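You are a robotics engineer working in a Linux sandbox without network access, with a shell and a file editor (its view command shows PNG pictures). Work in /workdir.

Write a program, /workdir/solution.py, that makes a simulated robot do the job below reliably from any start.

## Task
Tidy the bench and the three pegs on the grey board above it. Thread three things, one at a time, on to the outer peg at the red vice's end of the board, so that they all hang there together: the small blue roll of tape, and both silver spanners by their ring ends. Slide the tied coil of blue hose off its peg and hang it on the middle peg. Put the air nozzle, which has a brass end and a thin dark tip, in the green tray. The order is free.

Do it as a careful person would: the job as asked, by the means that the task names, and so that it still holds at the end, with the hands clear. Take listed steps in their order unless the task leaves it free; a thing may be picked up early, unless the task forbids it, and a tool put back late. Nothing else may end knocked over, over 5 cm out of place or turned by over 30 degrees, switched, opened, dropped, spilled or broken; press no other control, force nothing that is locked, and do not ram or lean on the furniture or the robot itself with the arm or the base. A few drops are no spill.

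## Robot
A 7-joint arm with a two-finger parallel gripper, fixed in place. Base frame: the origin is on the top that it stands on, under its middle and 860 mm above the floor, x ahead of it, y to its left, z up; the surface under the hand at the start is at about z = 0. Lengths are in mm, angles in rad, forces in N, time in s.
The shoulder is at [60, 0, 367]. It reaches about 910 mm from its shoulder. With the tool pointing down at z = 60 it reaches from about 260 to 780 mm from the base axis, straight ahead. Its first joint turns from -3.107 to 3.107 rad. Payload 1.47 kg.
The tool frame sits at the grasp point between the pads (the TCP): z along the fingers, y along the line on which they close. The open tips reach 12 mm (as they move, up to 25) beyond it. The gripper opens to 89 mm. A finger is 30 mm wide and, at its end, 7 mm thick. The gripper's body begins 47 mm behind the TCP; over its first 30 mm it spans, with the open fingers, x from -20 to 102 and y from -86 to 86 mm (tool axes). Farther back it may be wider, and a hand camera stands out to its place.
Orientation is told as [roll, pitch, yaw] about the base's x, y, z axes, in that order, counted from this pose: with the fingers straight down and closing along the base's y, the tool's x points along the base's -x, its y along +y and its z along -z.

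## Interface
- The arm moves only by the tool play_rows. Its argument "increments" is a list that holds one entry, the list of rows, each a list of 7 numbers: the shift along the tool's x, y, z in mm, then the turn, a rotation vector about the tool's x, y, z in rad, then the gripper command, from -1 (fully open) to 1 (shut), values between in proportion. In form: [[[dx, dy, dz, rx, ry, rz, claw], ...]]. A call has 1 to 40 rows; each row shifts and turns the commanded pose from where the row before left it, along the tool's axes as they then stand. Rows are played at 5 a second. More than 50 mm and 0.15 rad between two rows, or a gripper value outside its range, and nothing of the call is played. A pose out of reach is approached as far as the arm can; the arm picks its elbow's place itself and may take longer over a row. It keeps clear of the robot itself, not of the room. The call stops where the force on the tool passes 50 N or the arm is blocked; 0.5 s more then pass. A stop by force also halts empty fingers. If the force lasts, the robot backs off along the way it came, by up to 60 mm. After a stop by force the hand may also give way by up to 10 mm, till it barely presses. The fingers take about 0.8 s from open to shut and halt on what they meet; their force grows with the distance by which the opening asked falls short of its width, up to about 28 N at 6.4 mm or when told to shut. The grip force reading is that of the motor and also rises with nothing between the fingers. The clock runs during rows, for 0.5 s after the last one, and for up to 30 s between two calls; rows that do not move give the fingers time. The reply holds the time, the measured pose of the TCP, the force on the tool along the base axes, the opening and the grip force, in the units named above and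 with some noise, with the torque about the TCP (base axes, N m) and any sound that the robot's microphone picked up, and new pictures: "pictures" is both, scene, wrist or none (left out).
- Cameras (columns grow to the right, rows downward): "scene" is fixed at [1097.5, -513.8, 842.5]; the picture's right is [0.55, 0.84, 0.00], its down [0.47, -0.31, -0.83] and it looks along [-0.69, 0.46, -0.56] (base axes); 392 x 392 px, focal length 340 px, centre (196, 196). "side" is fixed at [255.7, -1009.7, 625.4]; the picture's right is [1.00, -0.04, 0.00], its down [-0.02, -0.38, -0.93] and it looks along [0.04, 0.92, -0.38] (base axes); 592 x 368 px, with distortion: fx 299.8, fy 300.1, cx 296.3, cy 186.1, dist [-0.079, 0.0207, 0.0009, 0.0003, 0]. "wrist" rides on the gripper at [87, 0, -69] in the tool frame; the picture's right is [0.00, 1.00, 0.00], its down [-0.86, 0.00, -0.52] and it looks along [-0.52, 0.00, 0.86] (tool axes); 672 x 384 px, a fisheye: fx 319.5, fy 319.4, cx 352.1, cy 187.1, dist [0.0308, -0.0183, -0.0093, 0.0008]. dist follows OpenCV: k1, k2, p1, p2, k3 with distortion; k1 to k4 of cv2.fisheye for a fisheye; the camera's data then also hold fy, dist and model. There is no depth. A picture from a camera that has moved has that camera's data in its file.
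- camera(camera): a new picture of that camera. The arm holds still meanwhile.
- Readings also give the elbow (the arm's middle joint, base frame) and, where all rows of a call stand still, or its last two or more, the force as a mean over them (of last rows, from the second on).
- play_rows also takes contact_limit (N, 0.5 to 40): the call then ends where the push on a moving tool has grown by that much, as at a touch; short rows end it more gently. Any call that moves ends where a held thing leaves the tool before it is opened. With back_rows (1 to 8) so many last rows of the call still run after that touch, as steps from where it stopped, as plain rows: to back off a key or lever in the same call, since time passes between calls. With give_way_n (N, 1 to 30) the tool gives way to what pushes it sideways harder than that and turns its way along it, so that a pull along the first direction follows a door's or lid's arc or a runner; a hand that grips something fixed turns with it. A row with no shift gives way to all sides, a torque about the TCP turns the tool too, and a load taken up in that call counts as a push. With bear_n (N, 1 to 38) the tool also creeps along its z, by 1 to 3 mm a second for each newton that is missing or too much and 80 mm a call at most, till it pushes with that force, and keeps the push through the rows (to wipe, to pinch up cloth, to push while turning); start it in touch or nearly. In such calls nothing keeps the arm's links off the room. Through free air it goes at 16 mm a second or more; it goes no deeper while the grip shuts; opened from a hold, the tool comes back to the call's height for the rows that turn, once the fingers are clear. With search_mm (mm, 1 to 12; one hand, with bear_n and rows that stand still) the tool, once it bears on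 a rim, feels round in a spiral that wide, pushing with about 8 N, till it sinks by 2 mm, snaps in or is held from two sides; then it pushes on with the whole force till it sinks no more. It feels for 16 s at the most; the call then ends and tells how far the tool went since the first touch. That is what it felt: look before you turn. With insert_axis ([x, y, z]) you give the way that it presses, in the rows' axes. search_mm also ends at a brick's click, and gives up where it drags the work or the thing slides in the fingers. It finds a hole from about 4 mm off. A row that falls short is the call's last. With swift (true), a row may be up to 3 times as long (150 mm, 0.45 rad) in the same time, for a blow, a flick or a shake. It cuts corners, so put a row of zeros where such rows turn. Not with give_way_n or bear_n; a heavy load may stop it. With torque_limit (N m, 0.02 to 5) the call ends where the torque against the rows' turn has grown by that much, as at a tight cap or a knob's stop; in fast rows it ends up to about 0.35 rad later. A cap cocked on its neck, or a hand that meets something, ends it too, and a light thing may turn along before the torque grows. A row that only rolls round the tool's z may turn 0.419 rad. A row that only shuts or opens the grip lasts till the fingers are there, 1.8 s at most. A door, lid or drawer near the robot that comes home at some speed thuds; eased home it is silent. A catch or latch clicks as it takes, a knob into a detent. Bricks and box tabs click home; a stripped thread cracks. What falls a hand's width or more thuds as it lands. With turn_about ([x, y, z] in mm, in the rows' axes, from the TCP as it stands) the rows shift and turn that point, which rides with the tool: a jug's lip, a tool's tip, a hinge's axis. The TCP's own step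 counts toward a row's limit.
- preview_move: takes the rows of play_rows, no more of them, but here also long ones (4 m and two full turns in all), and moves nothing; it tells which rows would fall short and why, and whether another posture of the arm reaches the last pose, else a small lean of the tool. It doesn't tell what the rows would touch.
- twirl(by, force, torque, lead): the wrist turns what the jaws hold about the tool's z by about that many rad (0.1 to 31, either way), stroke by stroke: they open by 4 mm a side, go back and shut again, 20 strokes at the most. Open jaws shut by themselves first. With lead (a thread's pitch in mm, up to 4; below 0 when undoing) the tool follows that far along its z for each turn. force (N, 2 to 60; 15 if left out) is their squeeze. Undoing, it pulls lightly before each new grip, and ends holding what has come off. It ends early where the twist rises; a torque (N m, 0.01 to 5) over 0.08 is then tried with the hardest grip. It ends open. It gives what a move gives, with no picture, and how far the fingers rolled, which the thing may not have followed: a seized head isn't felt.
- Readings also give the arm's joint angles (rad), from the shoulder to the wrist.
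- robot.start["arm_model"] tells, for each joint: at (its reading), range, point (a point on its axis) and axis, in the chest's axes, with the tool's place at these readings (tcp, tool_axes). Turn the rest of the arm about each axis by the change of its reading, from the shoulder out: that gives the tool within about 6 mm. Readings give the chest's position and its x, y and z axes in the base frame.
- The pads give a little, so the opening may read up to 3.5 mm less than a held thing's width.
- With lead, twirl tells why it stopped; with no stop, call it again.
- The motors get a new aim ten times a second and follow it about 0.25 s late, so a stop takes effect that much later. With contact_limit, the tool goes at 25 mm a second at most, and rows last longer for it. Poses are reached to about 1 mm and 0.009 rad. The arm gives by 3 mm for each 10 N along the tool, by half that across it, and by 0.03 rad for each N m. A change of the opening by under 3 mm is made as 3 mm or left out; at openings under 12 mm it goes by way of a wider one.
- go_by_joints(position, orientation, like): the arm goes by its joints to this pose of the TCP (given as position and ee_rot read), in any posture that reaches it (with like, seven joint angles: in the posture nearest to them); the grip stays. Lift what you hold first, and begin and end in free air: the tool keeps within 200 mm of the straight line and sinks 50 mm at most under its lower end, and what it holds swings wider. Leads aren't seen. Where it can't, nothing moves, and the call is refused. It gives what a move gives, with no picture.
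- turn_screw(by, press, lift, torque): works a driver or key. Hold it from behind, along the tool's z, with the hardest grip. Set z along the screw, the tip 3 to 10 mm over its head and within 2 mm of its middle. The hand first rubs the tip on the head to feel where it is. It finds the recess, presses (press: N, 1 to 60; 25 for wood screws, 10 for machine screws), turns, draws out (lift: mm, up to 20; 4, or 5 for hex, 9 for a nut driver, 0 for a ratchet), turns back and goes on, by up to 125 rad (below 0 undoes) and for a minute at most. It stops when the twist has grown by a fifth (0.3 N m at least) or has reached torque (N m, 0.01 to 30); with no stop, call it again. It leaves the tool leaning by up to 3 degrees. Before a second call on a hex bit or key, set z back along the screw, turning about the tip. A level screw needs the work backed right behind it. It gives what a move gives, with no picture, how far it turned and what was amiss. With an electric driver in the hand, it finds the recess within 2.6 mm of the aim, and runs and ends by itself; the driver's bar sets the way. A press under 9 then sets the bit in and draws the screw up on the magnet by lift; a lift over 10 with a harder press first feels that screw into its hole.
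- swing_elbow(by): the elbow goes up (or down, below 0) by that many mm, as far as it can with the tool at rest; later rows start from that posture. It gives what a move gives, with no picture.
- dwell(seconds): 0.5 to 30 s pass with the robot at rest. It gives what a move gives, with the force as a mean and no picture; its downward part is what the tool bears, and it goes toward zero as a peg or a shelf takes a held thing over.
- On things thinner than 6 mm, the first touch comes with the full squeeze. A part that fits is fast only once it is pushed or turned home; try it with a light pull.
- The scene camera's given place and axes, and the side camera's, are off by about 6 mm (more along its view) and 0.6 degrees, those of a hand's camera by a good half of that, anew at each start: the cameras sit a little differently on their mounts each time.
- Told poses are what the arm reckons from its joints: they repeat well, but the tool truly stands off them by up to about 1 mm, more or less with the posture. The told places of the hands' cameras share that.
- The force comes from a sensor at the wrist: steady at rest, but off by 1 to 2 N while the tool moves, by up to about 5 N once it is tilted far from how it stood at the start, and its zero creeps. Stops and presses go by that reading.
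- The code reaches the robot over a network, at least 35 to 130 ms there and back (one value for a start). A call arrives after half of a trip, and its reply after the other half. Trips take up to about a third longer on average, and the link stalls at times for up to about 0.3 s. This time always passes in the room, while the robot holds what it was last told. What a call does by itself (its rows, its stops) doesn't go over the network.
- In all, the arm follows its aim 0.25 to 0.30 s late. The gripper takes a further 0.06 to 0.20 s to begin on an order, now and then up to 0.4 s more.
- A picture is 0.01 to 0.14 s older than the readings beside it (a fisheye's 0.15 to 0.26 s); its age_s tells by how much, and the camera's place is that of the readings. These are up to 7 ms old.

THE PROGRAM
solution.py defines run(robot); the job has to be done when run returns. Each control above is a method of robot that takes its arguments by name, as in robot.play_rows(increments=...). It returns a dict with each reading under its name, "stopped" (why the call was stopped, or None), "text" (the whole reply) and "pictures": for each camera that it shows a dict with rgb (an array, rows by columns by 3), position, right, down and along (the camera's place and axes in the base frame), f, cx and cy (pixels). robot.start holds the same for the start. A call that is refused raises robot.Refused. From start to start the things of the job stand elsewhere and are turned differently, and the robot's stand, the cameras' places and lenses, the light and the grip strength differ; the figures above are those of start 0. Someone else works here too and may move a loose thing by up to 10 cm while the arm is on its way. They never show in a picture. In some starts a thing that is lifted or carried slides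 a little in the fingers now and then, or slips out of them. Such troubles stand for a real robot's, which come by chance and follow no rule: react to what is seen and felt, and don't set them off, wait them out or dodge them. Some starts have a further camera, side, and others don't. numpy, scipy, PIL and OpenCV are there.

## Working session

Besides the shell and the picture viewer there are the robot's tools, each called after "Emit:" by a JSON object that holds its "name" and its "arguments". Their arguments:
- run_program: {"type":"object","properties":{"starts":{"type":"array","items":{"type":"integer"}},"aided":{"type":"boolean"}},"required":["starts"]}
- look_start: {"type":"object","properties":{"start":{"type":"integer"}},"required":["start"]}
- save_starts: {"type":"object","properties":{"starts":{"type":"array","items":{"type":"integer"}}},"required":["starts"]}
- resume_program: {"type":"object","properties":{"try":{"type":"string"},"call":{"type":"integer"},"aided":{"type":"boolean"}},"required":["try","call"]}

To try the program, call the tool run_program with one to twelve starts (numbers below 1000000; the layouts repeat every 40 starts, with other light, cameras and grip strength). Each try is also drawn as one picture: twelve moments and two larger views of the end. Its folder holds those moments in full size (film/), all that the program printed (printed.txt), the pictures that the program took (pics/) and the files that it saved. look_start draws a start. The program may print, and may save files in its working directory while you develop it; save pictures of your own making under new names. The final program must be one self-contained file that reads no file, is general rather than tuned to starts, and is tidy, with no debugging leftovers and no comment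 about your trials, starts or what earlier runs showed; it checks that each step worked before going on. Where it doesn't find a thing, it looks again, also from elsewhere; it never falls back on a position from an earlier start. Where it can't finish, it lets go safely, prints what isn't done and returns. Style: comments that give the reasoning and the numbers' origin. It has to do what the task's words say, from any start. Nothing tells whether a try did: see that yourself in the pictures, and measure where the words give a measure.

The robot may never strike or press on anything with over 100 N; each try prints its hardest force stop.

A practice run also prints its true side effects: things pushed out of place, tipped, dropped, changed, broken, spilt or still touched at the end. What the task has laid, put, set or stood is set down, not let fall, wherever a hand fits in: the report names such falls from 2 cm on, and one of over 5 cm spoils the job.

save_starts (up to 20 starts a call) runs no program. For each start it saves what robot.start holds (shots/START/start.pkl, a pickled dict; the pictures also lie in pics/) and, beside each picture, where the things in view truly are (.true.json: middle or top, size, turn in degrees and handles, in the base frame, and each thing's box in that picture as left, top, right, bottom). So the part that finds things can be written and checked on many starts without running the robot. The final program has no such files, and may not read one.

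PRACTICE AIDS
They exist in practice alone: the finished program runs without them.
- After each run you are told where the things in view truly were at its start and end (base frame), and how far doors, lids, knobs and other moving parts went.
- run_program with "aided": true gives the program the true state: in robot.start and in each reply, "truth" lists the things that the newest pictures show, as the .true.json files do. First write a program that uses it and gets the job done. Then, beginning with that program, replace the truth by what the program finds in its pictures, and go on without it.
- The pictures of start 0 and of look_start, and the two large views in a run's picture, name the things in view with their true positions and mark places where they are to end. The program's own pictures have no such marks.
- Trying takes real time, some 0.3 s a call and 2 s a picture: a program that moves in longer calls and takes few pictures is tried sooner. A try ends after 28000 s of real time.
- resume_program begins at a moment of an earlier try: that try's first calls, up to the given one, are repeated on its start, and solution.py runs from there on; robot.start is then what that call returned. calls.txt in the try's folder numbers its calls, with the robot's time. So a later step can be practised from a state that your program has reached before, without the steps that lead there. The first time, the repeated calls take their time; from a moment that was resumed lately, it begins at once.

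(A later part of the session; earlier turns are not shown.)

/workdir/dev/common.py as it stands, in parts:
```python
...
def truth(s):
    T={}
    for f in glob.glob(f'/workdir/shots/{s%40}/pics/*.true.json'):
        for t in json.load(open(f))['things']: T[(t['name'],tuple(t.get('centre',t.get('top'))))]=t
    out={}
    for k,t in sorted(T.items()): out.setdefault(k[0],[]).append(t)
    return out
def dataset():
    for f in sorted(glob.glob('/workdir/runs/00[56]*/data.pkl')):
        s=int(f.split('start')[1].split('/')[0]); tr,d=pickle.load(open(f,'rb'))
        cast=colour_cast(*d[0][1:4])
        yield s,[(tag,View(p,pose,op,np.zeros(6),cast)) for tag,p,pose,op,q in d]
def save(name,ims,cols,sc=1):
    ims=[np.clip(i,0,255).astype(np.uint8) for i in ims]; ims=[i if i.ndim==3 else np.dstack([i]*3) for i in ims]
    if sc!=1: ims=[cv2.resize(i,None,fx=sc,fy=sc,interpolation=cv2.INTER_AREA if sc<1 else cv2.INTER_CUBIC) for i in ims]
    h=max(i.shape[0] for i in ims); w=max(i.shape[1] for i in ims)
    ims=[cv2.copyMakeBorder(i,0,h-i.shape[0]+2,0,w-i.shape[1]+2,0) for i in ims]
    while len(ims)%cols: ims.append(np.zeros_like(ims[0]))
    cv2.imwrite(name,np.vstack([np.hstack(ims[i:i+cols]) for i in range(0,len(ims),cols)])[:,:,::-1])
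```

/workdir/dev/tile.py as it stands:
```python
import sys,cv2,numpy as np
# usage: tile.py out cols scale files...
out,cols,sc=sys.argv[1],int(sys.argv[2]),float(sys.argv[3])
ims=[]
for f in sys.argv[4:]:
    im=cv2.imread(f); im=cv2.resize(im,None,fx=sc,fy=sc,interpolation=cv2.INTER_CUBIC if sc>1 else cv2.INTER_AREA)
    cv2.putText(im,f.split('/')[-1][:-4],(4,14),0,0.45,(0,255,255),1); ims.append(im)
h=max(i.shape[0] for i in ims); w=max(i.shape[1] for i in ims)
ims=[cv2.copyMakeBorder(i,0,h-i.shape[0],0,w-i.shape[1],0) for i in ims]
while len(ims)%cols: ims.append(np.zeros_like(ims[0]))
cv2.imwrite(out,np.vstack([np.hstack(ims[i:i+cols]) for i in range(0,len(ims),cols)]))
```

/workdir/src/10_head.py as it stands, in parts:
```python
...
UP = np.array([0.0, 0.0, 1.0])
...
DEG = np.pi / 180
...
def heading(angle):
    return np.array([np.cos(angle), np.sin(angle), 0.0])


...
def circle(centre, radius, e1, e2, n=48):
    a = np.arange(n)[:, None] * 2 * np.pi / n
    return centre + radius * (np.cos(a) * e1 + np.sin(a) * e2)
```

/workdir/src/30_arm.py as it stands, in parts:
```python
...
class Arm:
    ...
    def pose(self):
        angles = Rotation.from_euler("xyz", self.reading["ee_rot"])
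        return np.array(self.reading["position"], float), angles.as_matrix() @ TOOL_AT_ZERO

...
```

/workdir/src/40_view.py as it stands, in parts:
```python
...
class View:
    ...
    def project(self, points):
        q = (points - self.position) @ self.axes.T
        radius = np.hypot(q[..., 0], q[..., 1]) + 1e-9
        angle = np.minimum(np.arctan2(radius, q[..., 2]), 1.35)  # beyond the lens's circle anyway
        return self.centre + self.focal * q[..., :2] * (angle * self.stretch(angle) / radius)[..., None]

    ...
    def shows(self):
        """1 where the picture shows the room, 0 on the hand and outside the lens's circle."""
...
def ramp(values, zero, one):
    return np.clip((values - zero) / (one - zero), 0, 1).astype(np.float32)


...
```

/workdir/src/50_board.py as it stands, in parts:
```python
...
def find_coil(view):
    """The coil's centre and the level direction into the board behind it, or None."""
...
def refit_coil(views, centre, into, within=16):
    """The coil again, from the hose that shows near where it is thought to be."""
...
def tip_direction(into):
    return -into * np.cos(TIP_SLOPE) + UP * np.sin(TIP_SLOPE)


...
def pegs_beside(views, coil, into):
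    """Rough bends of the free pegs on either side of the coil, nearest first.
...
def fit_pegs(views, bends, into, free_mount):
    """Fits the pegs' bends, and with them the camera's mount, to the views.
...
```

```bash
cd /workdir; cat src/30_arm.py src/40_view.py
```

```text
# ------------------------------------------------------------------------------------ moving

class Arm:
    """Moves the robot and remembers its last reading."""

    def __init__(self, robot):
        self.robot = robot
        self.reading = robot.start
        self.model = Kinematics(robot.start)
        self.random = np.random.default_rng(0)
        self.claw = -1.0
        self.load = np.zeros((0, 4))  # spheres round what the hand carries

    @property
    def pose(self):
        angles = Rotation.from_euler("xyz", self.reading["ee_rot"])
        return np.array(self.reading["position"], float), angles.as_matrix() @ TOOL_AT_ZERO

    @property
    def joints(self):
        return np.array(self.reading["joint angles"], float)

    @property
    def opening(self):
        return self.reading["width"]

    @property
    def force(self):
        return np.array(self.reading["force"], float)

    def hand(self, opening=None):
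        return np.vstack([hand_spheres(self.opening if opening is None else opening), self.load])

    def play(self, rows, **options):
        """Plays the rows; returns why they were stopped, or None."""
        for first in range(0, len(rows), 40):
            self.reading = self.robot.play_rows(increments=[rows[first:first + 40]], **options)
            if self.reading["stopped"]:
                return self.reading["stopped"]
        return None

    def follow(self, poses, step=30.0, angle=0.12, **options):
        """Goes through the poses in straight lines; a row lasts 0.2 s, so step sets the speed."""
        rows, (position, axes) = [], self.pose
        for to, to_axes in through([self.pose] + list(poses), step, angle):
            rows.append([*map(float, axes.T @ (to - position)), *map(float, turn_between(axes, to_axes)), self.claw])
            position, axes = to, to_axes
        return self.play(rows, **options)

    def go(self, poses, **options):
        """As follow, through what should be free air."""
        stopped = self.follow(poses, **options)
        if stopped:
            raise Failed(stopped)
        if np.linalg.norm(self.pose[0] - poses[-1][0]) > 8:
            raise Failed("the arm fell short of its aim")

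    def shifted(self, shift):
        position, axes = self.pose
        return position + shift, axes

    def set_opening(self, opening):
        self.claw = float(np.clip(1 - 2 * opening / OPEN, -1, 1))
        self.play([[0.0] * 6 + [self.claw]])
        return self.opening

    def postures(self, poses, room, opening=None, seeds=120):
        """Ways to go through the poses in straight lines, best first.

        Each is (cost, least gap, posture at the first pose). They are solved at the last pose, the
        hardest one, and traced back from there.
        """
        model, hand = self.model, self.hand(opening)
        q = self.random.uniform(model.low, model.high, (seeds, 7))
        q[:seeds // 4] = np.clip(self.joints + self.random.normal(0, 0.4, (seeds // 4, 7)), model.low, model.high)
        q[0] = self.joints
        q, alive = model.inverse(poses[-1], q, 40)
        q = q[alive]
        gap, slack, jerk = np.full(len(q), np.inf), np.full(len(q), np.inf), np.zeros(len(q))
        for pose in [poses[-1]] + through(poses[::-1], 30, 0.12):
            if not len(q):
                return []
            before = q
            q, alive = model.inverse(pose, q, 4)
            gap = np.minimum(gap, model.clearance(q, hand, room))
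            slack = np.minimum(slack, np.minimum(q - model.low, model.high - q).min(1))
            jerk = np.maximum(jerk, np.abs(q - before).max(1))  # large near a singular posture
            alive &= (gap > 0) & (slack > 1e-3)
            q, gap, slack, jerk = q[alive], gap[alive], slack[alive], jerk[alive]
        if not len(q):
            return []
        elbow_z = model.forward(q)[3][3][:, 2]
        cost = (0.25 * np.linalg.norm(q - self.joints, axis=1) + np.maximum(0, 40 - gap) / 15
                + 6 * np.maximum(0, 0.25 - slack) + 6 * np.maximum(0, jerk - 0.2) - elbow_z / 200)
        return [(cost[i], gap[i], q[i]) for i in np.argsort(cost)]

    def route(self, goal, room):
        """Postures that lead to the goal by straight lines in joint space, or None."""
        model, hand, here = self.model, self.hand(), self.joints
        ends = model.clearance(np.array([here, goal]), hand, room)

        def free(a, b):
            q = np.linspace(a, b, int(np.abs(b - a).max() / 0.05) + 2)
            # 20 mm of gap are asked for, less only while leaving or nearing a tight end.
            need = np.minimum(20, np.minimum(ends[0] - 3 + 40 * np.abs(q - here).max(1),
                                             ends[1] - 3 + 40 * np.abs(q - goal).max(1)))
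            return (model.clearance(q, hand, room) > need).all()

        if free(here, goal):
            return [goal]
        vias = here + self.random.uniform(0, 1, (600, 1)) * (goal - here)
        vias += self.random.normal(0, 1, (600, 7)) * self.random.uniform(0.15, 0.9, (600, 1))
        vias = np.clip(vias, model.low, model.high)
        vias = vias[model.clearance(vias, hand, room) > 35]
        vias = vias[np.argsort(np.linalg.norm(vias - here, axis=1) + np.linalg.norm(vias - goal, axis=1))]
        leaving, nearing = [], []
        for via in vias[:60]:
            leaves, nears = free(here, via), free(via, goal)
            if leaves and nears:
                return [via, goal]
            leaving += [via] * bool(leaves)
            nearing += [via] * bool(nears)
        for a, b in itertools.product(leaving[:6], nearing[:6]):
            if free(a, b):
                return [a, b, goal]
        return None

    def swing(self, goal):
        """A straight line in joint space, cut into pieces that go_by_joints takes as they are."""
        path = self.model.forward(np.linspace(self.joints, goal, 21))[0]
        aside = np.linalg.norm(path - np.linspace(path[0], path[-1], 21), axis=1).max()
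        if aside > 150 or min(path[0, 2], path[-1, 2]) - path[:, 2].min() > 30:
            self.swing((self.joints + goal) / 2)
            return self.swing(goal)
        tcp, tool = (x[0] for x in self.model.forward(goal)[:2])
        self.reading = self.robot.go_by_joints(position=tcp.tolist(), orientation=roll_pitch_yaw(tool),
                                               like=goal.tolist())
        if self.reading["stopped"]:
            raise Failed(self.reading["stopped"])

    def travel(self, postures, room):
        """Goes to the first of these postures that a free route leads to; False if there is none."""
        for _, _, goal in postures[:24:3]:
            route = self.route(goal, room)
            if route is None:
                continue
            try:
                for q in route:
                    self.swing(q)
            except self.robot.Refused:
                continue
            return True
        return False


# ---------------------------------------------------------------------------------- pictures

CAMERA = np.array([87.0, 0.0, -69.0])  # the hand camera's place in the tool frame


def chroma(rgb):
    """Brightness, greenness and blueness as logarithms: shade shifts only the first, a cast all alike."""
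    r, g, b = np.moveaxis(np.log(rgb + 6.0), -1, 0)  # the 6 keeps the grain of dark parts small
    return g, g - (r + b) / 2, b - r


class View:
    """A picture of the hand's fisheye camera, with the tool's pose and opening at that time."""

    def __init__(self, picture, pose, opening, mount, cast):
        self.picture, self.pose, self.opening = picture, pose, opening
        self.rgb = picture["rgb"].astype(np.float32)
        self.focal = np.array([picture["f"], picture["fy"]])
        self.centre = np.array([picture["cx"], picture["cy"]])
        self.light, green, blue = chroma(cv2.GaussianBlur(self.rgb, (0, 0), 0.7))
        self.green, self.blue = green - np.float32(cast[0]), blue - np.float32(cast[1])
        self.remount(mount)

    def remount(self, mount):
        """Corrects the told place of the camera by a shift and a turn in the tool's axes."""
        u, _, v = np.linalg.svd(np.array([self.picture[k] for k in ("right", "down", "along")]))
        self.position = self.picture["position"] + self.pose[1] @ mount[:3]
        self.axes = u @ v @ turn(self.pose[1] @ mount[3:]).T

    def stretch(self, angle):
        k, a = self.picture["dist"], angle * angle
        return 1 + a * (k[0] + a * (k[1] + a * (k[2] + a * k[3])))

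    def project(self, points):
        q = (points - self.position) @ self.axes.T
        radius = np.hypot(q[..., 0], q[..., 1]) + 1e-9
        angle = np.minimum(np.arctan2(radius, q[..., 2]), 1.35)  # beyond the lens's circle anyway
        return self.centre + self.focal * q[..., :2] * (angle * self.stretch(angle) / radius)[..., None]

    def rays(self, pixels):
        xy = (np.asarray(pixels, float) - self.centre) / self.focal
        angle = radius = np.linalg.norm(xy, axis=-1, keepdims=True) + 1e-9
        for _ in range(6):
            angle = radius / self.stretch(np.minimum(angle, 1.35))
        return np.concatenate([np.sin(angle) * xy / radius, np.cos(angle)], -1) @ self.axes

    def on_plane(self, pixels, point, normal):
        rays = self.rays(pixels)
        return self.position + rays * (np.dot(point - self.position, normal) / (rays @ normal))[..., None]

    def sample(self, image, points):
        """The values of an image of this view's size where the points show; zero outside it."""
        pixels = self.project(points).astype(np.float32)
        values = cv2.remap(image, pixels.reshape(-1, *pixels.shape[-2:]), None, cv2.INTER_LINEAR)
        return values.reshape(pixels.shape[:-1] + image.shape[2:])

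    def of_tool(self, points):
        return self.pose[0] + points @ self.pose[1].T

    def scale(self, point):
        """Pixels to a mm at that point."""
        return self.focal[0] / np.linalg.norm(point - self.position)

    def shows(self):
        """1 where the picture shows the room, 0 on the hand and outside the lens's circle."""
        mask = np.zeros(self.light.shape, np.uint8)
        cv2.circle(mask, tuple(int(c) for c in self.centre), int(1.06 * self.focal[0]), 1, -1)
        for *centre, radius in hand_spheres(self.opening):
            if centre[0] < 30:  # the camera does not see itself; 4 mm are added for its unknown mount
                point = self.of_tool(np.array(centre))
                cv2.circle(mask, tuple(int(c) for c in self.project(point)), int((radius + 4) * self.scale(point)), 0, -1)
        return mask.astype(np.float32)


def colour_cast(picture, pose, opening):
    """The greenness and blueness of the fingers' pads, which are a neutral grey."""
    view = View(picture, pose, opening, np.zeros(6), (0, 0))
    pads = view.of_tool(np.array([[x, side * opening / 2, z] for x in range(-9, 10, 2)
                                  for side in (-1, 1) for z in range(-24, 5, 2)]))
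    return np.median(view.sample(view.green, pads)), np.median(view.sample(view.blue, pads))


def ramp(values, zero, one):
    return np.clip((values - zero) / (one - zero), 0, 1).astype(np.float32)


def peak(scores):
    """The highest score and its place (column, row), refined by a parabola in each direction."""
    row, column = np.unravel_index(np.argmax(scores), scores.shape)
    place = []
    for line, i in ((scores[row], column), (scores[:, column], row)):
        a, b, c = line[i - 1:i + 2] if 0 < i < len(line) - 1 else (0, 1, 0)
        place.append(i + 0.5 * (a - c) / min(a - 2 * b + c, -1e-9))
    return float(scores[row, column]), np.array(place)
```

```bash
cd /workdir; cat src/50_board.py dev/common.py dev/t.py dev/collect.py
```

```text
# ----------------------------------------------------------------- finding the coil and pegs

COIL_RADIUS = 61.0        # to the middle of its bundle of turns
ROD_RADIUS = 3.0          # a peg is a round rod,
ROD_LENGTH = 70.0         # level for this long from the board to its bend,
TIP_LENGTH = 15.0         # with a tip
TIP_SLOPE = 37 * DEG      # that is turned up


def hose_pixels(view):
    """The hose is the bluest thing about: 0.95 to 1.4, against 0.15 for the board."""
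    return (view.blue > 0.6) & (view.shows() > 0)


def miss_circle(view, rays, centre, normal, radius):
    """By how far each ray passes the circle, and at which of its 120 points."""
    across = unit(np.cross(normal, UP))
    points = circle(centre, radius, across, np.cross(normal, across), 120) - view.position
    squared = (points ** 2).sum(1) - (rays @ points.T) ** 2
    return np.sqrt(np.maximum(squared.min(1), 1e-6)), squared.argmin(1)


def fit_coil(sightings, centre, yaw):
    """Fits an upright ring to rays of hose; gives its centre, its normal's bearing and how much of it shows."""
    def misses(x):
        return [miss_circle(view, rays, x[:3], heading(x[3]), COIL_RADIUS) for view, rays in sightings]

    fit = optimize.least_squares(lambda x: np.concatenate([m for m, _ in misses(x)]), [*centre, yaw],
                                 loss="cauchy", f_scale=8.0, x_scale=[1, 1, 1, 0.02], diff_step=1e-4, max_nfev=40)
    miss, where = (np.concatenate(part) for part in zip(*misses(fit.x)))
    shown = len(set(where[miss < 8] // 4)) / 30
    return fit.x[:3], fit.x[3], shown * np.mean(miss < 8)


def hose_rays(view, mask):
    pixels = np.argwhere(mask)[:, ::-1]
    return view.rays(pixels[::max(1, len(pixels) // 400)])


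def find_coil(view):
    """The coil's centre and the level direction into the board behind it, or None."""
    hose = hose_pixels(view)
    closed = cv2.dilate(hose.astype(np.uint8), np.ones((13, 13), np.uint8))  # bridges the ties
    contours, tree = cv2.findContours(closed, cv2.RETR_CCOMP, cv2.CHAIN_APPROX_NONE)
    best = (0.8, None)
    for contour, (_, _, _, parent) in zip(contours, tree[0] if contours else []):
        if parent < 0 or cv2.contourArea(contour) < 500:
            continue
        rim = cv2.drawContours(np.zeros_like(closed), [contour], 0, 1, 44)
        rays = hose_rays(view, hose & (rim > 0))
        middle = unit(view.rays(contour[:, 0]).mean(0))
        centre = view.position + middle * COIL_RADIUS / np.percentile(np.linalg.norm(rays - middle, axis=1), 90)
        for guess in (-0.7, 0.0, 0.7):
            at, yaw, quality = fit_coil([(view, rays)], centre, bearing(middle) + guess)
            into = heading(yaw) * np.sign(heading(yaw) @ middle)
            # Through the coil shows the bluish grey board, and it hangs well above the bench.
            behind = view.sample(view.blue, circle(at, 30, np.cross(into, UP), UP))
            if quality > best[0] and at[2] > 200 and abs(np.median(behind) - 0.13) < 0.15:
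                best = (quality, (at, into))
    return best[1]


def refit_coil(views, centre, into, within=16):
    """The coil again, from the hose that shows near where it is thought to be."""
    sightings = []
    for view in views:
        rays = hose_rays(view, hose_pixels(view))
        rays = rays[miss_circle(view, rays, centre, into, COIL_RADIUS)[0] < within] if len(rays) else rays
        if len(rays) > 40:
            sightings.append((view, rays))
    if not sightings:
        return centre, into, 0.0
    centre, yaw, quality = fit_coil(sightings, centre, bearing(into))
    return centre, heading(yaw), quality


def off_the_board(view):
    """0 on the plain board, 1 on what differs from it in brightness or, like bare steel, in hue."""
    light, _, blue = chroma(cv2.medianBlur(view.picture["rgb"], 61).astype(np.float32))
    warmer = cv2.GaussianBlur(blue - chroma(view.rgb)[2], (0, 0), 1.2)
    return np.maximum(ramp(np.abs(view.light - light), 0.04, 0.24), ramp(warmer, 0.04, 0.13))


def tip_direction(into):
    return -into * np.cos(TIP_SLOPE) + UP * np.sin(TIP_SLOPE)


def match_peg(view, odd, bend, into, within, rod=30.0):
    """Where the bend of a peg shows, by the outline of its tip and that much rod; and a score of up to 1."""
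    across = np.cross(into, UP)
    at = view.project(bend)
    half = int(1.3 * (rod + 8) * view.scale(bend)) + 6

    def outline(radius, longer):
        image = np.zeros((8 * half + 4, 8 * half + 4), np.uint8)  # drawn four times as fine
        for axis, length in ((into, rod), (tip_direction(into), TIP_LENGTH + longer)):
            rims = [circle(end, radius, across, np.cross(axis, across), 20) for end in (bend, bend + axis * length)]
            corners = (view.project(np.vstack(rims)) - at + half + 0.5) * 4 - 0.5
            cv2.fillConvexPoly(image, cv2.convexHull(np.round(corners * 16).astype(np.int32)), 255, shift=4)
        return cv2.resize(image, None, fx=0.25, fy=0.25, interpolation=cv2.INTER_AREA).astype(np.float32)

    inside = outline(ROD_RADIUS, 0)
    beside = outline(2 * ROD_RADIUS, ROD_RADIUS) - inside
    reach = int(within * view.scale(bend)) + 2
    if not (0 <= at[0] < odd.shape[1] and 0 <= at[1] < odd.shape[0]):
        return 0.0, at
    window = cv2.getRectSubPix(odd, (2 * (half + reach) + 1,) * 2, tuple(map(float, at)))
    score, place = peak(cv2.matchTemplate(window, inside / inside.sum() - beside / beside.sum(), cv2.TM_CCORR))
    return score, at + place - reach


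def pegs_beside(views, coil, into):
    """Rough bends of the free pegs on either side of the coil, nearest first.

    The rods are level, so in a level plane at their height they show as bars at the same place
    from every viewpoint.
    """
    across = np.cross(into, UP)
    steps, depths, heights = np.arange(-440.0, 441, 2), np.arange(-80.0, 111, 2), np.arange(40.0, 71, 2)
    grid = coil + heights[:, None, None, None] * UP + depths[:, None, None] * into + steps[:, None] * across
    seen = np.minimum.reduce([view.sample(off_the_board(view) * view.shows(), grid) for view in views])
    bars = ndimage.uniform_filter(seen, (1, 31, 3))
    bars -= np.maximum(np.roll(bars, 7, 2), np.roll(bars, -7, 2))
    bars[:, :, np.abs(steps) < COIL_RADIUS + 25] = 0
    along = bars.max((0, 1))
    found = []
    for k in np.flatnonzero((along > 0.45) & (along == ndimage.maximum_filter1d(along, 41))):
        i, j = np.unravel_index(np.argmax(bars[:, :, k]), bars.shape[:2])
        found.append(grid[i, j, k] - into * 28)  # the bar's middle is this far from the bend
    return sorted(found, key=lambda bend: np.linalg.norm(bend - coil))


def fit_pegs(views, bends, into, free_mount):
    """Fits the pegs' bends, and with them the camera's mount, to the views.

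    Gives the bends, the mount and, for each peg, its misses in mm in the views that showed it.
    """
    odd = [off_the_board(view) for view in views]
    bends, mount = np.array(bends), np.zeros(6)
    # The mount is said to be off by some 3.5 mm and 0.35 degrees.
    spread = np.repeat([3.5, 0.35 * DEG], 3) * (1 if free_mount else 1e-3)
    for within, rod in ((16, 55.0), (5, 30.0), (3, 30.0)):
        sightings = []
        for (view, image), k in itertools.product(zip(views, odd), range(len(bends))):
            view.remount(mount)
            score, pixel = match_peg(view, image, bends[k], into, within, rod)
            if score > 0.45:
                sightings.append((view, k, pixel))

        def misses(x):
            for view in views:
                view.remount(x[:6] * spread)
            at = x[6:].reshape(-1, 3)
            return np.array([(view.project(at[k]) - pixel) / view.scale(at[k]) for view, k, pixel in sightings])

        def cost(x):  # a sighting is good to 0.4 mm; the last part only holds a peg that nothing showed
            return np.concatenate([misses(x).ravel() / 0.4, x[:6], (x[6:] - bends.ravel()) / 50])

        x = optimize.least_squares(cost, np.concatenate([mount / spread, bends.ravel()]), loss="soft_l1", f_scale=2).x
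        off = [np.linalg.norm(miss) for miss in misses(x)]
        bends, mount = x[6:].reshape(-1, 3), x[:6] * spread
        into = unit(np.cross(UP, bends[-1] - bends[0]))  * np.sign(np.cross(UP, bends[-1] - bends[0]) @ into)
    return bends, into, mount, [[o for o, s in zip(off, sightings) if s[1] == k] for k in range(len(bends))]

import glob,pickle,json,sys,os,time
for f in sorted(glob.glob('/workdir/src/*.py')): exec(compile(open(f).read(),f,'exec'))
np.set_printoptions(suppress=True,precision=2,linewidth=170)
def pose_of(r): return np.array(r['position'],float),Rotation.from_euler('xyz',r['ee_rot']).as_matrix()@TOOL_AT_ZERO
def start(s): return pickle.load(open(f'/workdir/shots/{s}/start.pkl','rb'))
def truth(s):
    T={}
    for f in glob.glob(f'/workdir/shots/{s%40}/pics/*.true.json'):
        for t in json.load(open(f))['things']: T[(t['name'],tuple(t.get('centre',t.get('top'))))]=t
    out={}
    for k,t in sorted(T.items()): out.setdefault(k[0],[]).append(t)
    return out
def dataset():
    for f in sorted(glob.glob('/workdir/runs/00[56]*/data.pkl')):
        s=int(f.split('start')[1].split('/')[0]); tr,d=pickle.load(open(f,'rb'))
        cast=colour_cast(*d[0][1:4])
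        yield s,[(tag,View(p,pose,op,np.zeros(6),cast)) for tag,p,pose,op,q in d]
def save(name,ims,cols,sc=1):
    ims=[np.clip(i,0,255).astype(np.uint8) for i in ims]; ims=[i if i.ndim==3 else np.dstack([i]*3) for i in ims]
    if sc!=1: ims=[cv2.resize(i,None,fx=sc,fy=sc,interpolation=cv2.INTER_AREA if sc<1 else cv2.INTER_CUBIC) for i in ims]
    h=max(i.shape[0] for i in ims); w=max(i.shape[1] for i in ims)
    ims=[cv2.copyMakeBorder(i,0,h-i.shape[0]+2,0,w-i.shape[1]+2,0) for i in ims]
    while len(ims)%cols: ims.append(np.zeros_like(ims[0]))
    cv2.imwrite(name,np.vstack([np.hstack(ims[i:i+cols]) for i in range(0,len(ims),cols)])[:,:,::-1])
exec(open('dev/common.py').read())
for s,V in dataset():
    T=truth(s); top=np.array(T['right peg'][0]['top']); yaw=T['right peg'][0]['yaw']*DEG; u=heading(yaw); n=np.cross(UP,u); F=np.array([u,n,UP])
    co=np.array(T['tied hose coil'][0]['centre']); t0=time.time(); o=[]
    for tag,v in V:
        if tag in('start','search','board'):
            r=find_coil(v); o.append('-' if r is None else '%s %.0f'%(np.round(F@(r[0]-co)),np.degrees(np.arcsin(r[1]@u))))
    print(s,'coil',' | '.join(o),'%.1fs'%(time.time()-t0))
    B=[v for t,v in V if t=='board']; c,into=find_coil(B[0]); c,into,q=refit_coil(B,c,into,25); t0=time.time()
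    pg=pegs_beside(B,c,into); print('   refit',F@(c-co),'%.1f'%np.degrees(np.arcsin(into@u)),'%.2f'%q,'pegs',[np.round(F@(p-top)) for p in pg],'%.1fs'%(time.time()-t0))
    P=[v for t,v in V if t in('peg','board','pre')]; t0=time.time()
    b,into,m,off=fit_pegs(B,pg[:2],into,False); b,into,m,off=fit_pegs(P,b,into,True)
    print('   fit',F@(b[0]-top),F@(b[1]-top),'%.2f'%np.degrees(np.arcsin(into@u)),'mount',m[:3],m[3:]/DEG,np.round(off[0],1),np.round(off[1],1),'%.1fs'%(time.time()-t0))
import pickle
def run(robot):
    arm=Arm(robot); T={}; data=[]
    for t in robot.start['truth']: T.setdefault(t['name'],[]).append(t)
    yaw=T['right peg'][0]['yaw']*DEG; u=heading(yaw); n=np.cross(UP,u)
    top=np.array(T['right peg'][0]['top']); bend=top-20*n-3*UP; coil=np.array(T['tied hose coil'][0]['centre'])
    def room(c,r,near=False):
        d=(bend-c)@n; s=(c-bend)@u
        pipe=np.hypot(np.maximum(s+320+170,0),np.maximum(d-70,0))
        return np.minimum.reduce([c[...,2]-TRANSIT_Z,d+(45 if near else -15),pipe])-r
    def shot(tag):
        p=robot.camera(camera='wrist')['pictures']['wrist']; data.append((tag,p,arm.pose,arm.opening,arm.joints))
    def campose(cam,az,pitch):
        R=tool_axes(heading(az)*np.cos(pitch)-UP*np.sin(pitch),UP if pitch<1.5 else heading(az)); return cam-R@[87,0,-69],R
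    def visit(tag,pose,near=False):
        ok=arm.travel(arm.postures([pose],lambda c,r:room(c,r,near)),lambda c,r:room(c,r,near))
        if not ok: print(tag,'FAILED')
        if ok: shot(tag)
    data.append(('start',robot.start['pictures']['wrist'],arm.pose,arm.opening,arm.joints))
    arm.set_opening(8)
    S=arm.model.shoulder*[1,1,0]; a0=bearing(arm.pose[0]-S)
    for k in (0,1,-1):
        a=a0+k*70*DEG; visit('search',campose(S+heading(a)*270+UP*680,a,20*DEG))
    an=bearing(n)
    visit('board',campose(coil-260*n+UP*200,an,12*DEG))
    visit('board',campose(coil-230*n+UP*160+u*240,an,12*DEG))
    for az,el in ((-40,20),(-40,45),(40,45),(40,20)):
        az*=DEG; el*=DEG
        cam=bend+140*(-np.cos(el)*np.cos(az)*n+np.cos(el)*np.sin(az)*u+np.sin(el)*UP)
        pose=campose(cam,an+az/2,el-20*DEG)
        if az<0 and el<.5: visit('pre',(pose[0]-60*n,pose[1]))
        arm.go([pose]); shot('peg')
    arm.go([arm.shifted(-80*n)])
    mid=top-160*u; arm.set_opening(89)
    for uu,nn in ((350,-200),(350,-560),(100,-350),(100,-620),(-120,-330)):
        P=mid+uu*u+nn*n; d=P-S; d[2]=0; r=np.clip(np.linalg.norm(d),300,600); d=unit(d)
        R=tool_axes(-UP*np.cos(25*DEG)-d*np.sin(25*DEG)*(-1 if r>450 else 1),d*(1 if r>450 else -1)) if 0 else tool_axes(-UP,d)
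        visit('bench',(S+d*r+UP*400,R))
    pickle.dump((robot.start['truth'],data),open('data.pkl','wb'))
```

View /workdir/start0/pics/000_scene.png

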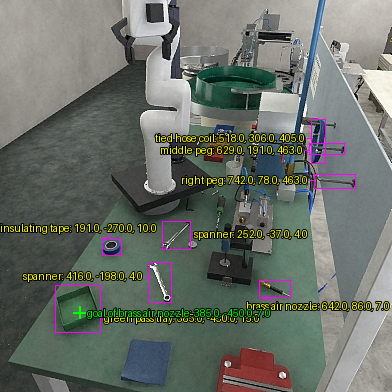

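```bash
cd /workdir; cat > dev/t.py <<'EOF'
exec(open('dev/common.py').read())
ims=[]
for s,V in dataset():
    if s not in (11,29,9,34): continue
    T=truth(s); top=np.array(T['right peg'][0]['top']); yaw=T['right peg'][0]['yaw']*DEG; u=heading(yaw); n=np.cross(UP,u)
    B=[v for t,v in V if t=='board']; c,into=find_coil(B[0]); c,into,q=refit_coil(B,c,into,25)
    pg=pegs_beside(B,c,into)
    P=[v for t,v in V if t in('peg','board','pre')]
    b,into,m,off=fit_pegs(B,pg[:2],into,False); b,into,m,off=fit_pegs(P,b,into,True)
    for v in [v for t,v in V if t=='peg']:
        at=v.project(b[1]).astype(int); x0,y0=at[0]-110,at[1]-100
        im=cv2.getRectSubPix(v.picture['rgb'],(200,170),(float(at[0]),float(at[1]-20)))
        im=cv2.resize(im,None,fx=1.6,fy=1.6,interpolation=cv2.INTER_CUBIC)
        pts=v.project(np.array([b[1]+into*80,b[1],b[1]+tip_direction(into)*TIP_LENGTH]))
        pts=((pts-[at[0],at[1]-20])+[99.5,84.5]+.5)*1.6-.5
        for p in pts: cv2.circle(im,tuple(np.round(p).astype(int)),1,(255,0,0),-1)
        ims.append(im)
save('dev/a.png',ims,4)
EOF
python3 dev/t.py
```

```text
(no output)
```

View /workdir/dev/a.png

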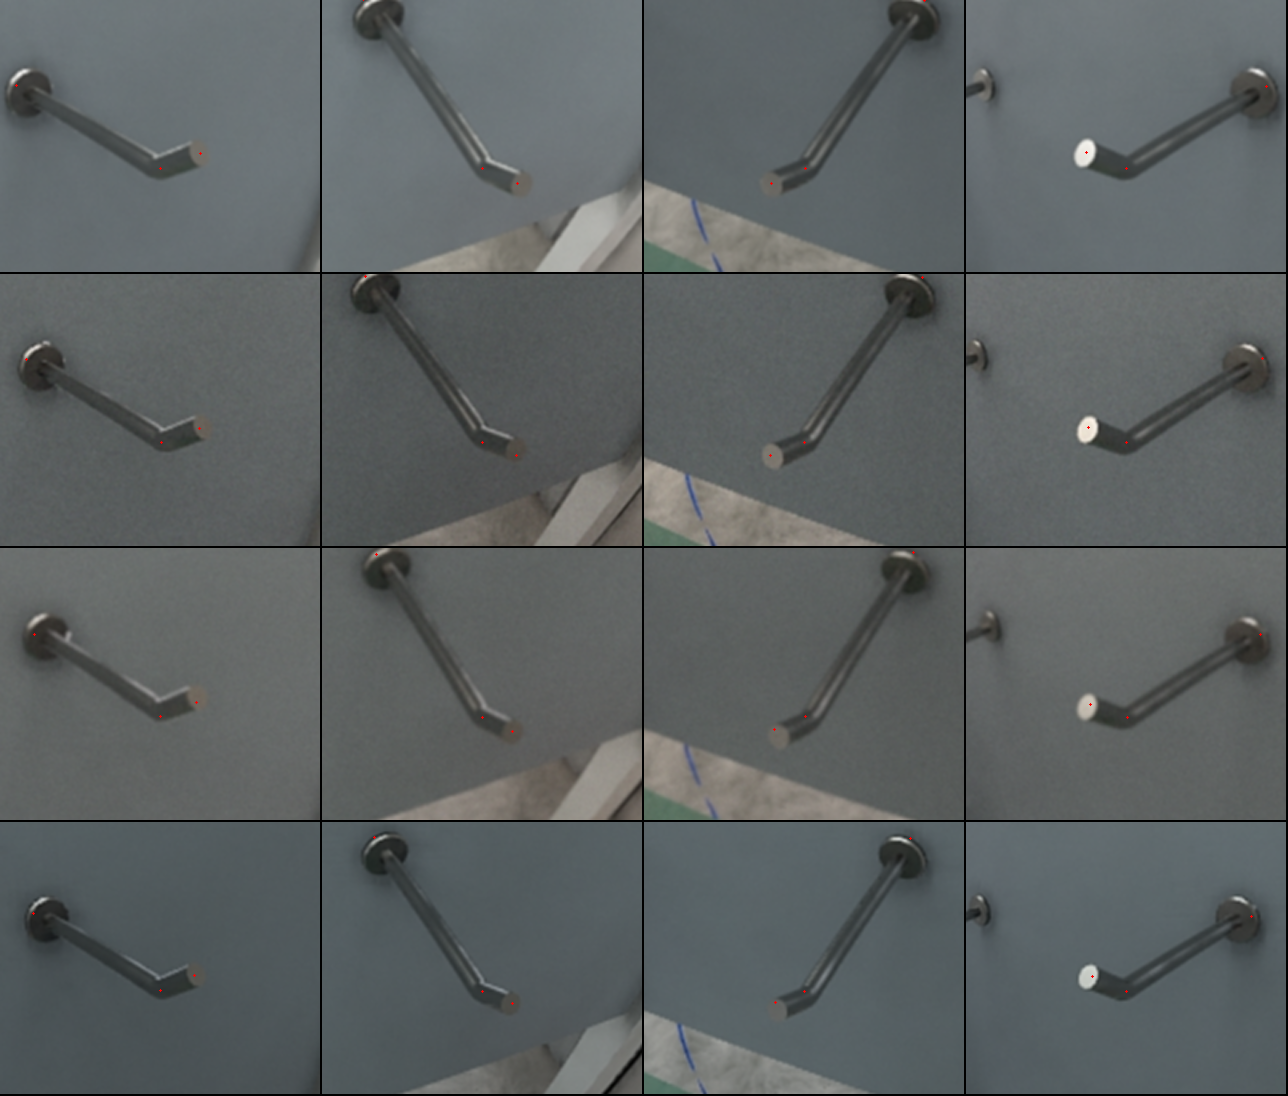

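```bash
cd /workdir; ls runs/003_start33/pics | head -60 | tr '\n' ' '; cat > dev/t.py <<'EOF'
exec(open('dev/common.py').read())
for s,V in dataset():
    if s not in (11,29,9,34): continue
    print(s,[ (np.round(v.pose[1].T@(np.array(v.picture['position'])-v.pose[0])-CAMERA,1).tolist(), v.picture.get('age_s')) for t,v in V if t=='peg'])
print(json.dumps(truth(33)))
EOF
python3 dev/t.py; python3 dev/tile.py dev/a.png 2 1 runs/003_start33/pics/0{06,13,16,23}_wrist.png
```

```text
000_scene.json 000_scene.png 000_side.json 000_side.png 000_wrist.json 000_wrist.png 003_wrist.json 003_wrist.png 004_scene.json 004_scene.png 006_wrist.json 006_wrist.png 008_wrist.json 008_wrist.png 011_wrist.json 011_wrist.png 013_wrist.json 013_wrist.png 016_wrist.json 016_wrist.png 017_scene.json 017_scene.png 021_wrist.json 021_wrist.png 023_wrist.json 023_wrist.png 027_wrist.json 027_wrist.png 030_wrist.json 030_wrist.png 034_wrist.json 034_wrist.png 036_wrist.json 036_wrist.png 040_wrist.json 040_wrist.png 042_wrist.json 042_wrist.png 34 [([-0.0, 1.2, -0.5], 0.206), ([-0.3, 0.3, -0.4], 0.195), ([-0.6, 0.4, -0.9], 0.179), ([-0.1, 0.7, -0.8], 0.188)]
11 [([-0.3, -0.5, 0.3], 0.24), ([0.1, 0.2, 0.2], 0.226), ([0.2, 0.3, 0.4], 0.229), ([0.2, 0.4, 0.7], 0.231)]
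29 [([0.2, -0.2, -0.6], 0.237), ([-0.4, 0.2, -1.2], 0.247), ([0.2, -0.4, -1.1], 0.246), ([-0.4, -0.2, -1.0], 0.245)]
9 [([-0.0, 0.3, 0.3], 0.237), ([-0.1, 0.5, 0.2], 0.238), ([-0.1, 0.8, -0.3], 0.255), ([-0.3, 0.7, 0.1], 0.256)]
{"brass air nozzle": [{"name": "brass air nozzle", "centre": [512.0, 351.0, 7.0], "size": [100.0, 16.0, 18.0], "yaw": -14.0, "tilt": 3, "foot_top_z": [-4.0, 19.0], "box": [256, 260, 275, 286]}], "green pass tray": [{"name": "green pass tray", "centre": [572.0, -30.0, 15.0], "size": [110.0, 100.0, 30.0], "yaw": -26.0, "tilt": 0, "foot_top_z": [0.0, 30.0], "box": [154, 326, 198, 378]}], "insulating tape": [{"name": "insulating tape", "centre": [375.0, -12.0, 10.0], "size": [62.0, 62.0, 19.0], "yaw": 134.0, "tilt": 0, "foot_top_z": [0.0, 19.0], "box": [133, 286, 155, 308]}], "middle peg": [{"name": "middle peg", "top": [310.0, 580.0, 463.0], "size": [8.0, 70.0], "yaw": 0.0, "box": [280, 97, 301, 105]}], "right peg": [{"name": "right peg", "top": [470.0, 580.0, 463.0], "size": [8.0, 70.0], "yaw": 0.0, "box": [324, 112, 344, 121]}], "spanner": [{"name": "spanner", "centre": [267.0, 57.0, 4.0], "size": [174.0, 30.0, 9.0], "yaw": -98.0, "tilt": 1, "foot_top_z": [-2.0, 9.0], "handles": [[266.0, 56.0, 4.0]], "box": [121, 255, 173, 278]}, {"name": "spanner", "centre": [561.0, 165.0, 4.0], "size": [174.0, 30.0, 9.0], "yaw": 46.0, "tilt": 1, "foot_top_z": [-2.0, 9.0], "handles": [[562.0, 165.0, 4.0]], "box": [201, 305, 263, 322]}], "tied hose coil": [{"name": "tied hose coil", "centre": [150.0, 582.0, 405.0], "size": [131.0, 131.0, 8.0], "yaw": 0.0, "tilt": 90, "foot_top_z": [339.0, 470.0], "box": [240, 86, 269, 124]}]}
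```

View /workdir/dev/a.png

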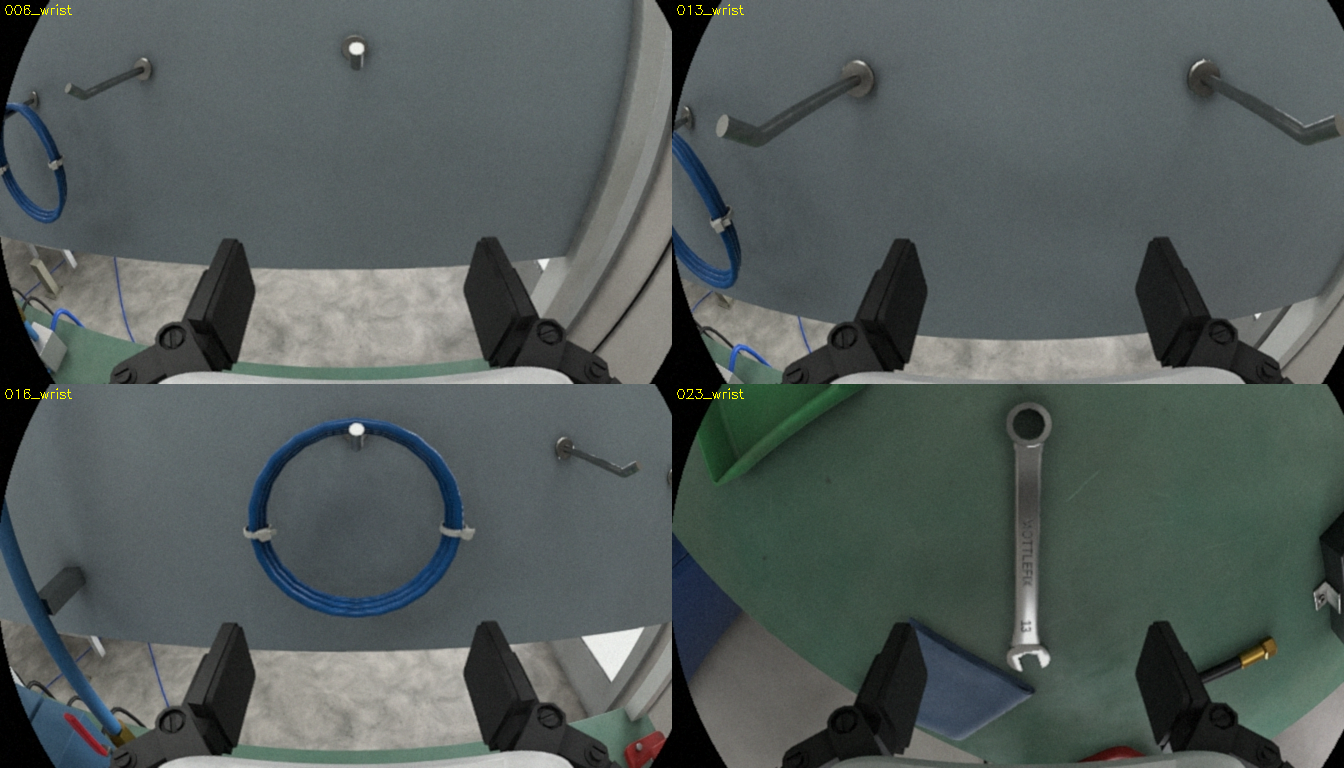

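```bash
cd /workdir; cat > dev/t.py <<'EOF'
exec(open('dev/common.py').read())
ims=[]
for s,V in dataset():
    if s not in (4,29,26): continue
    Bn=[v for t,v in V if t=='bench']
    for v in Bn[:4]: ims.append(v.rgb)
save('dev/a.png',ims,3,0.7)
EOF
python3 dev/t.py
```

```text
(no output)
```

View /workdir/dev/a.png

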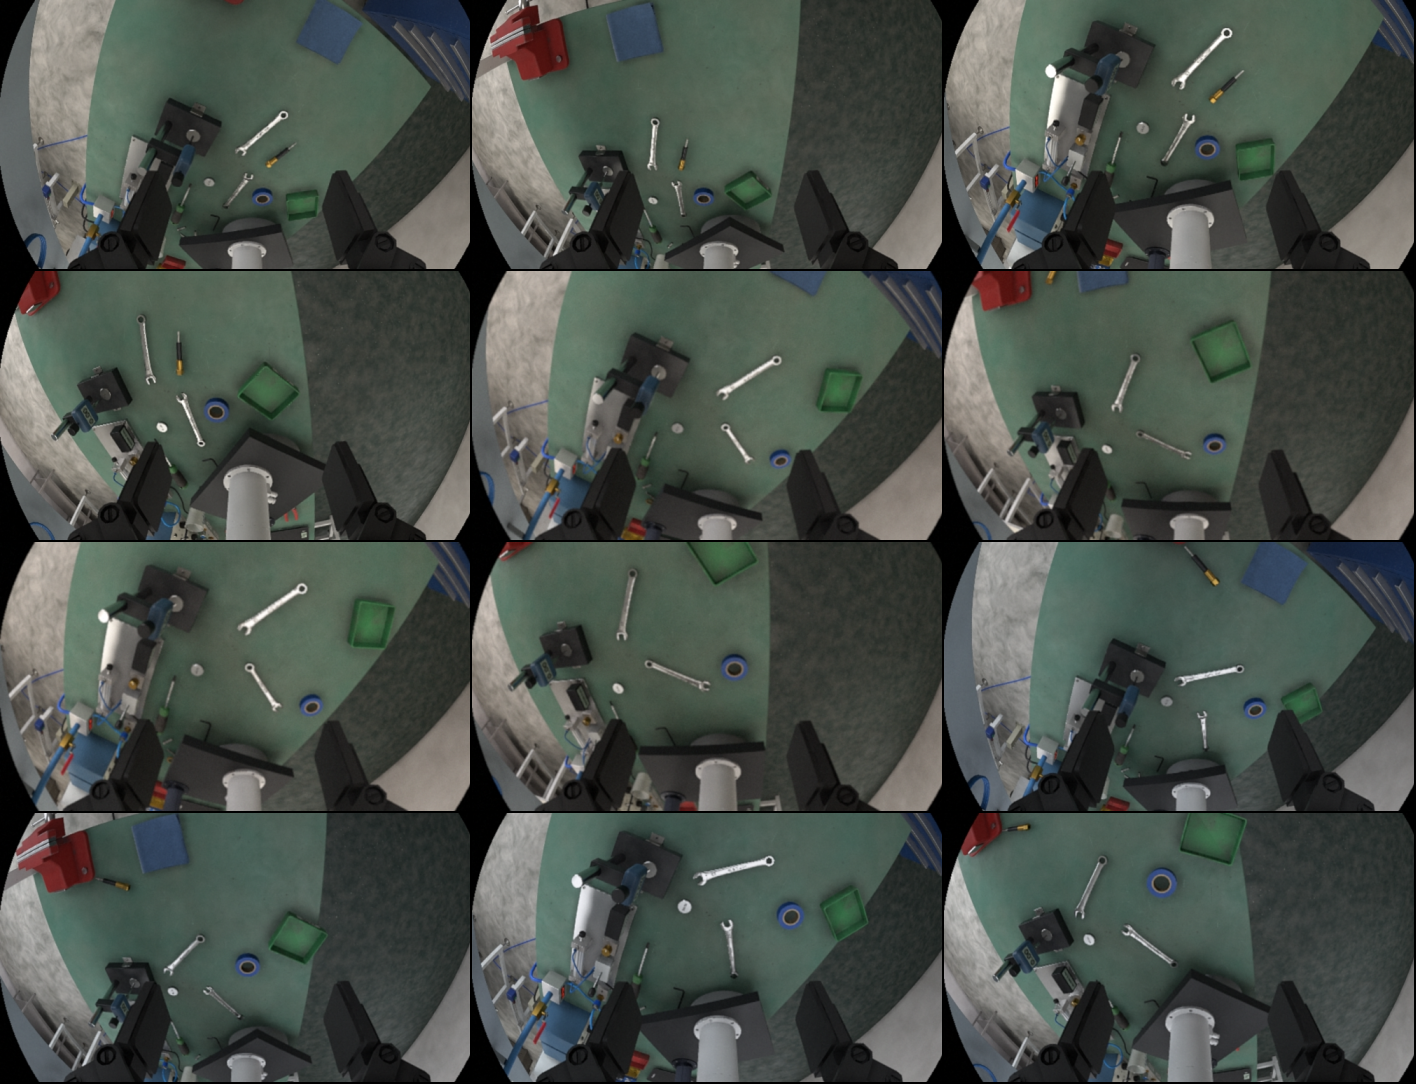

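```bash
cd /workdir; cat > dev/t.py <<'EOF'
exec(open('dev/common.py').read())
ims=[]
for s,V in dataset():
    Bn=[v for t,v in V if t=='bench']
    px=np.vstack([np.stack([v.light,v.green,v.blue],-1)[(v.shows()>0)&(v.green>0.08)&(v.green<0.3)&(abs(v.blue-0.08)<0.2)] for v in Bn])
    l0,g0,b0=np.median(px,0); print(s,l0,g0,b0,np.percentile(px,[5,95],axis=0).T.round(2).tolist())
    if s not in (4,29,26,11,34,8): continue
    v=Bn[3]
    dg=v.green-g0; db=v.blue-b0; dl=v.light-l0
    bare=ramp(dg,-.09,-.04)*ramp(dg,.16,.10)*ramp(abs(db),.2,.1)
    steel=ramp(dg,-.04,-.11)*ramp(abs(db+.1),.35,.2)*ramp(dl,-.9,-.5)
    ims+= [np.dstack([steel,bare*.6,ramp(db,.25,.45)])*255, np.dstack([ramp(db,-.3,-.55),ramp(dg,.12,.22),ramp(dl,-.4,-.8)])*255]
save('dev/a.png',[i[:,60:620] for i in ims],4,0.65)
EOF
python3 dev/t.py
```

```text
34 4.590204 0.15177763 0.09575975 [[4.0, 4.81], [0.09, 0.19], [0.04, 0.15]]
11 4.4762383 0.1554954 0.043910116 [[3.89, 4.76], [0.09, 0.19], [-0.03, 0.11]]
26 4.594577 0.15267357 0.08187944 [[3.96, 4.84], [0.09, 0.19], [0.02, 0.14]]
27 4.701519 0.15345058 0.05029766 [[4.05, 4.93], [0.09, 0.19], [-0.01, 0.11]]
28 4.6772494 0.14767523 0.12144404 [[4.07, 4.91], [0.09, 0.18], [0.07, 0.17]]
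29 4.553005 0.15947135 0.049876332 [[3.93, 4.82], [0.09, 0.2], [-0.01, 0.12]]
39 4.456467 0.15307237 0.06960477 [[3.83, 4.7], [0.09, 0.19], [0.01, 0.12]]
4 4.5561957 0.15406138 0.06863579 [[3.9, 4.81], [0.09, 0.19], [0.01, 0.13]]
7 4.589736 0.14915171 0.08110912 [[4.0, 4.86], [0.09, 0.18], [0.02, 0.14]]
8 4.6241283 0.15032797 0.1139008 [[4.04, 4.88], [0.09, 0.19], [0.06, 0.16]]
9 4.4512873 0.16301838 0.0760701 [[3.78, 4.7], [0.09, 0.2], [0.01, 0.14]]
```

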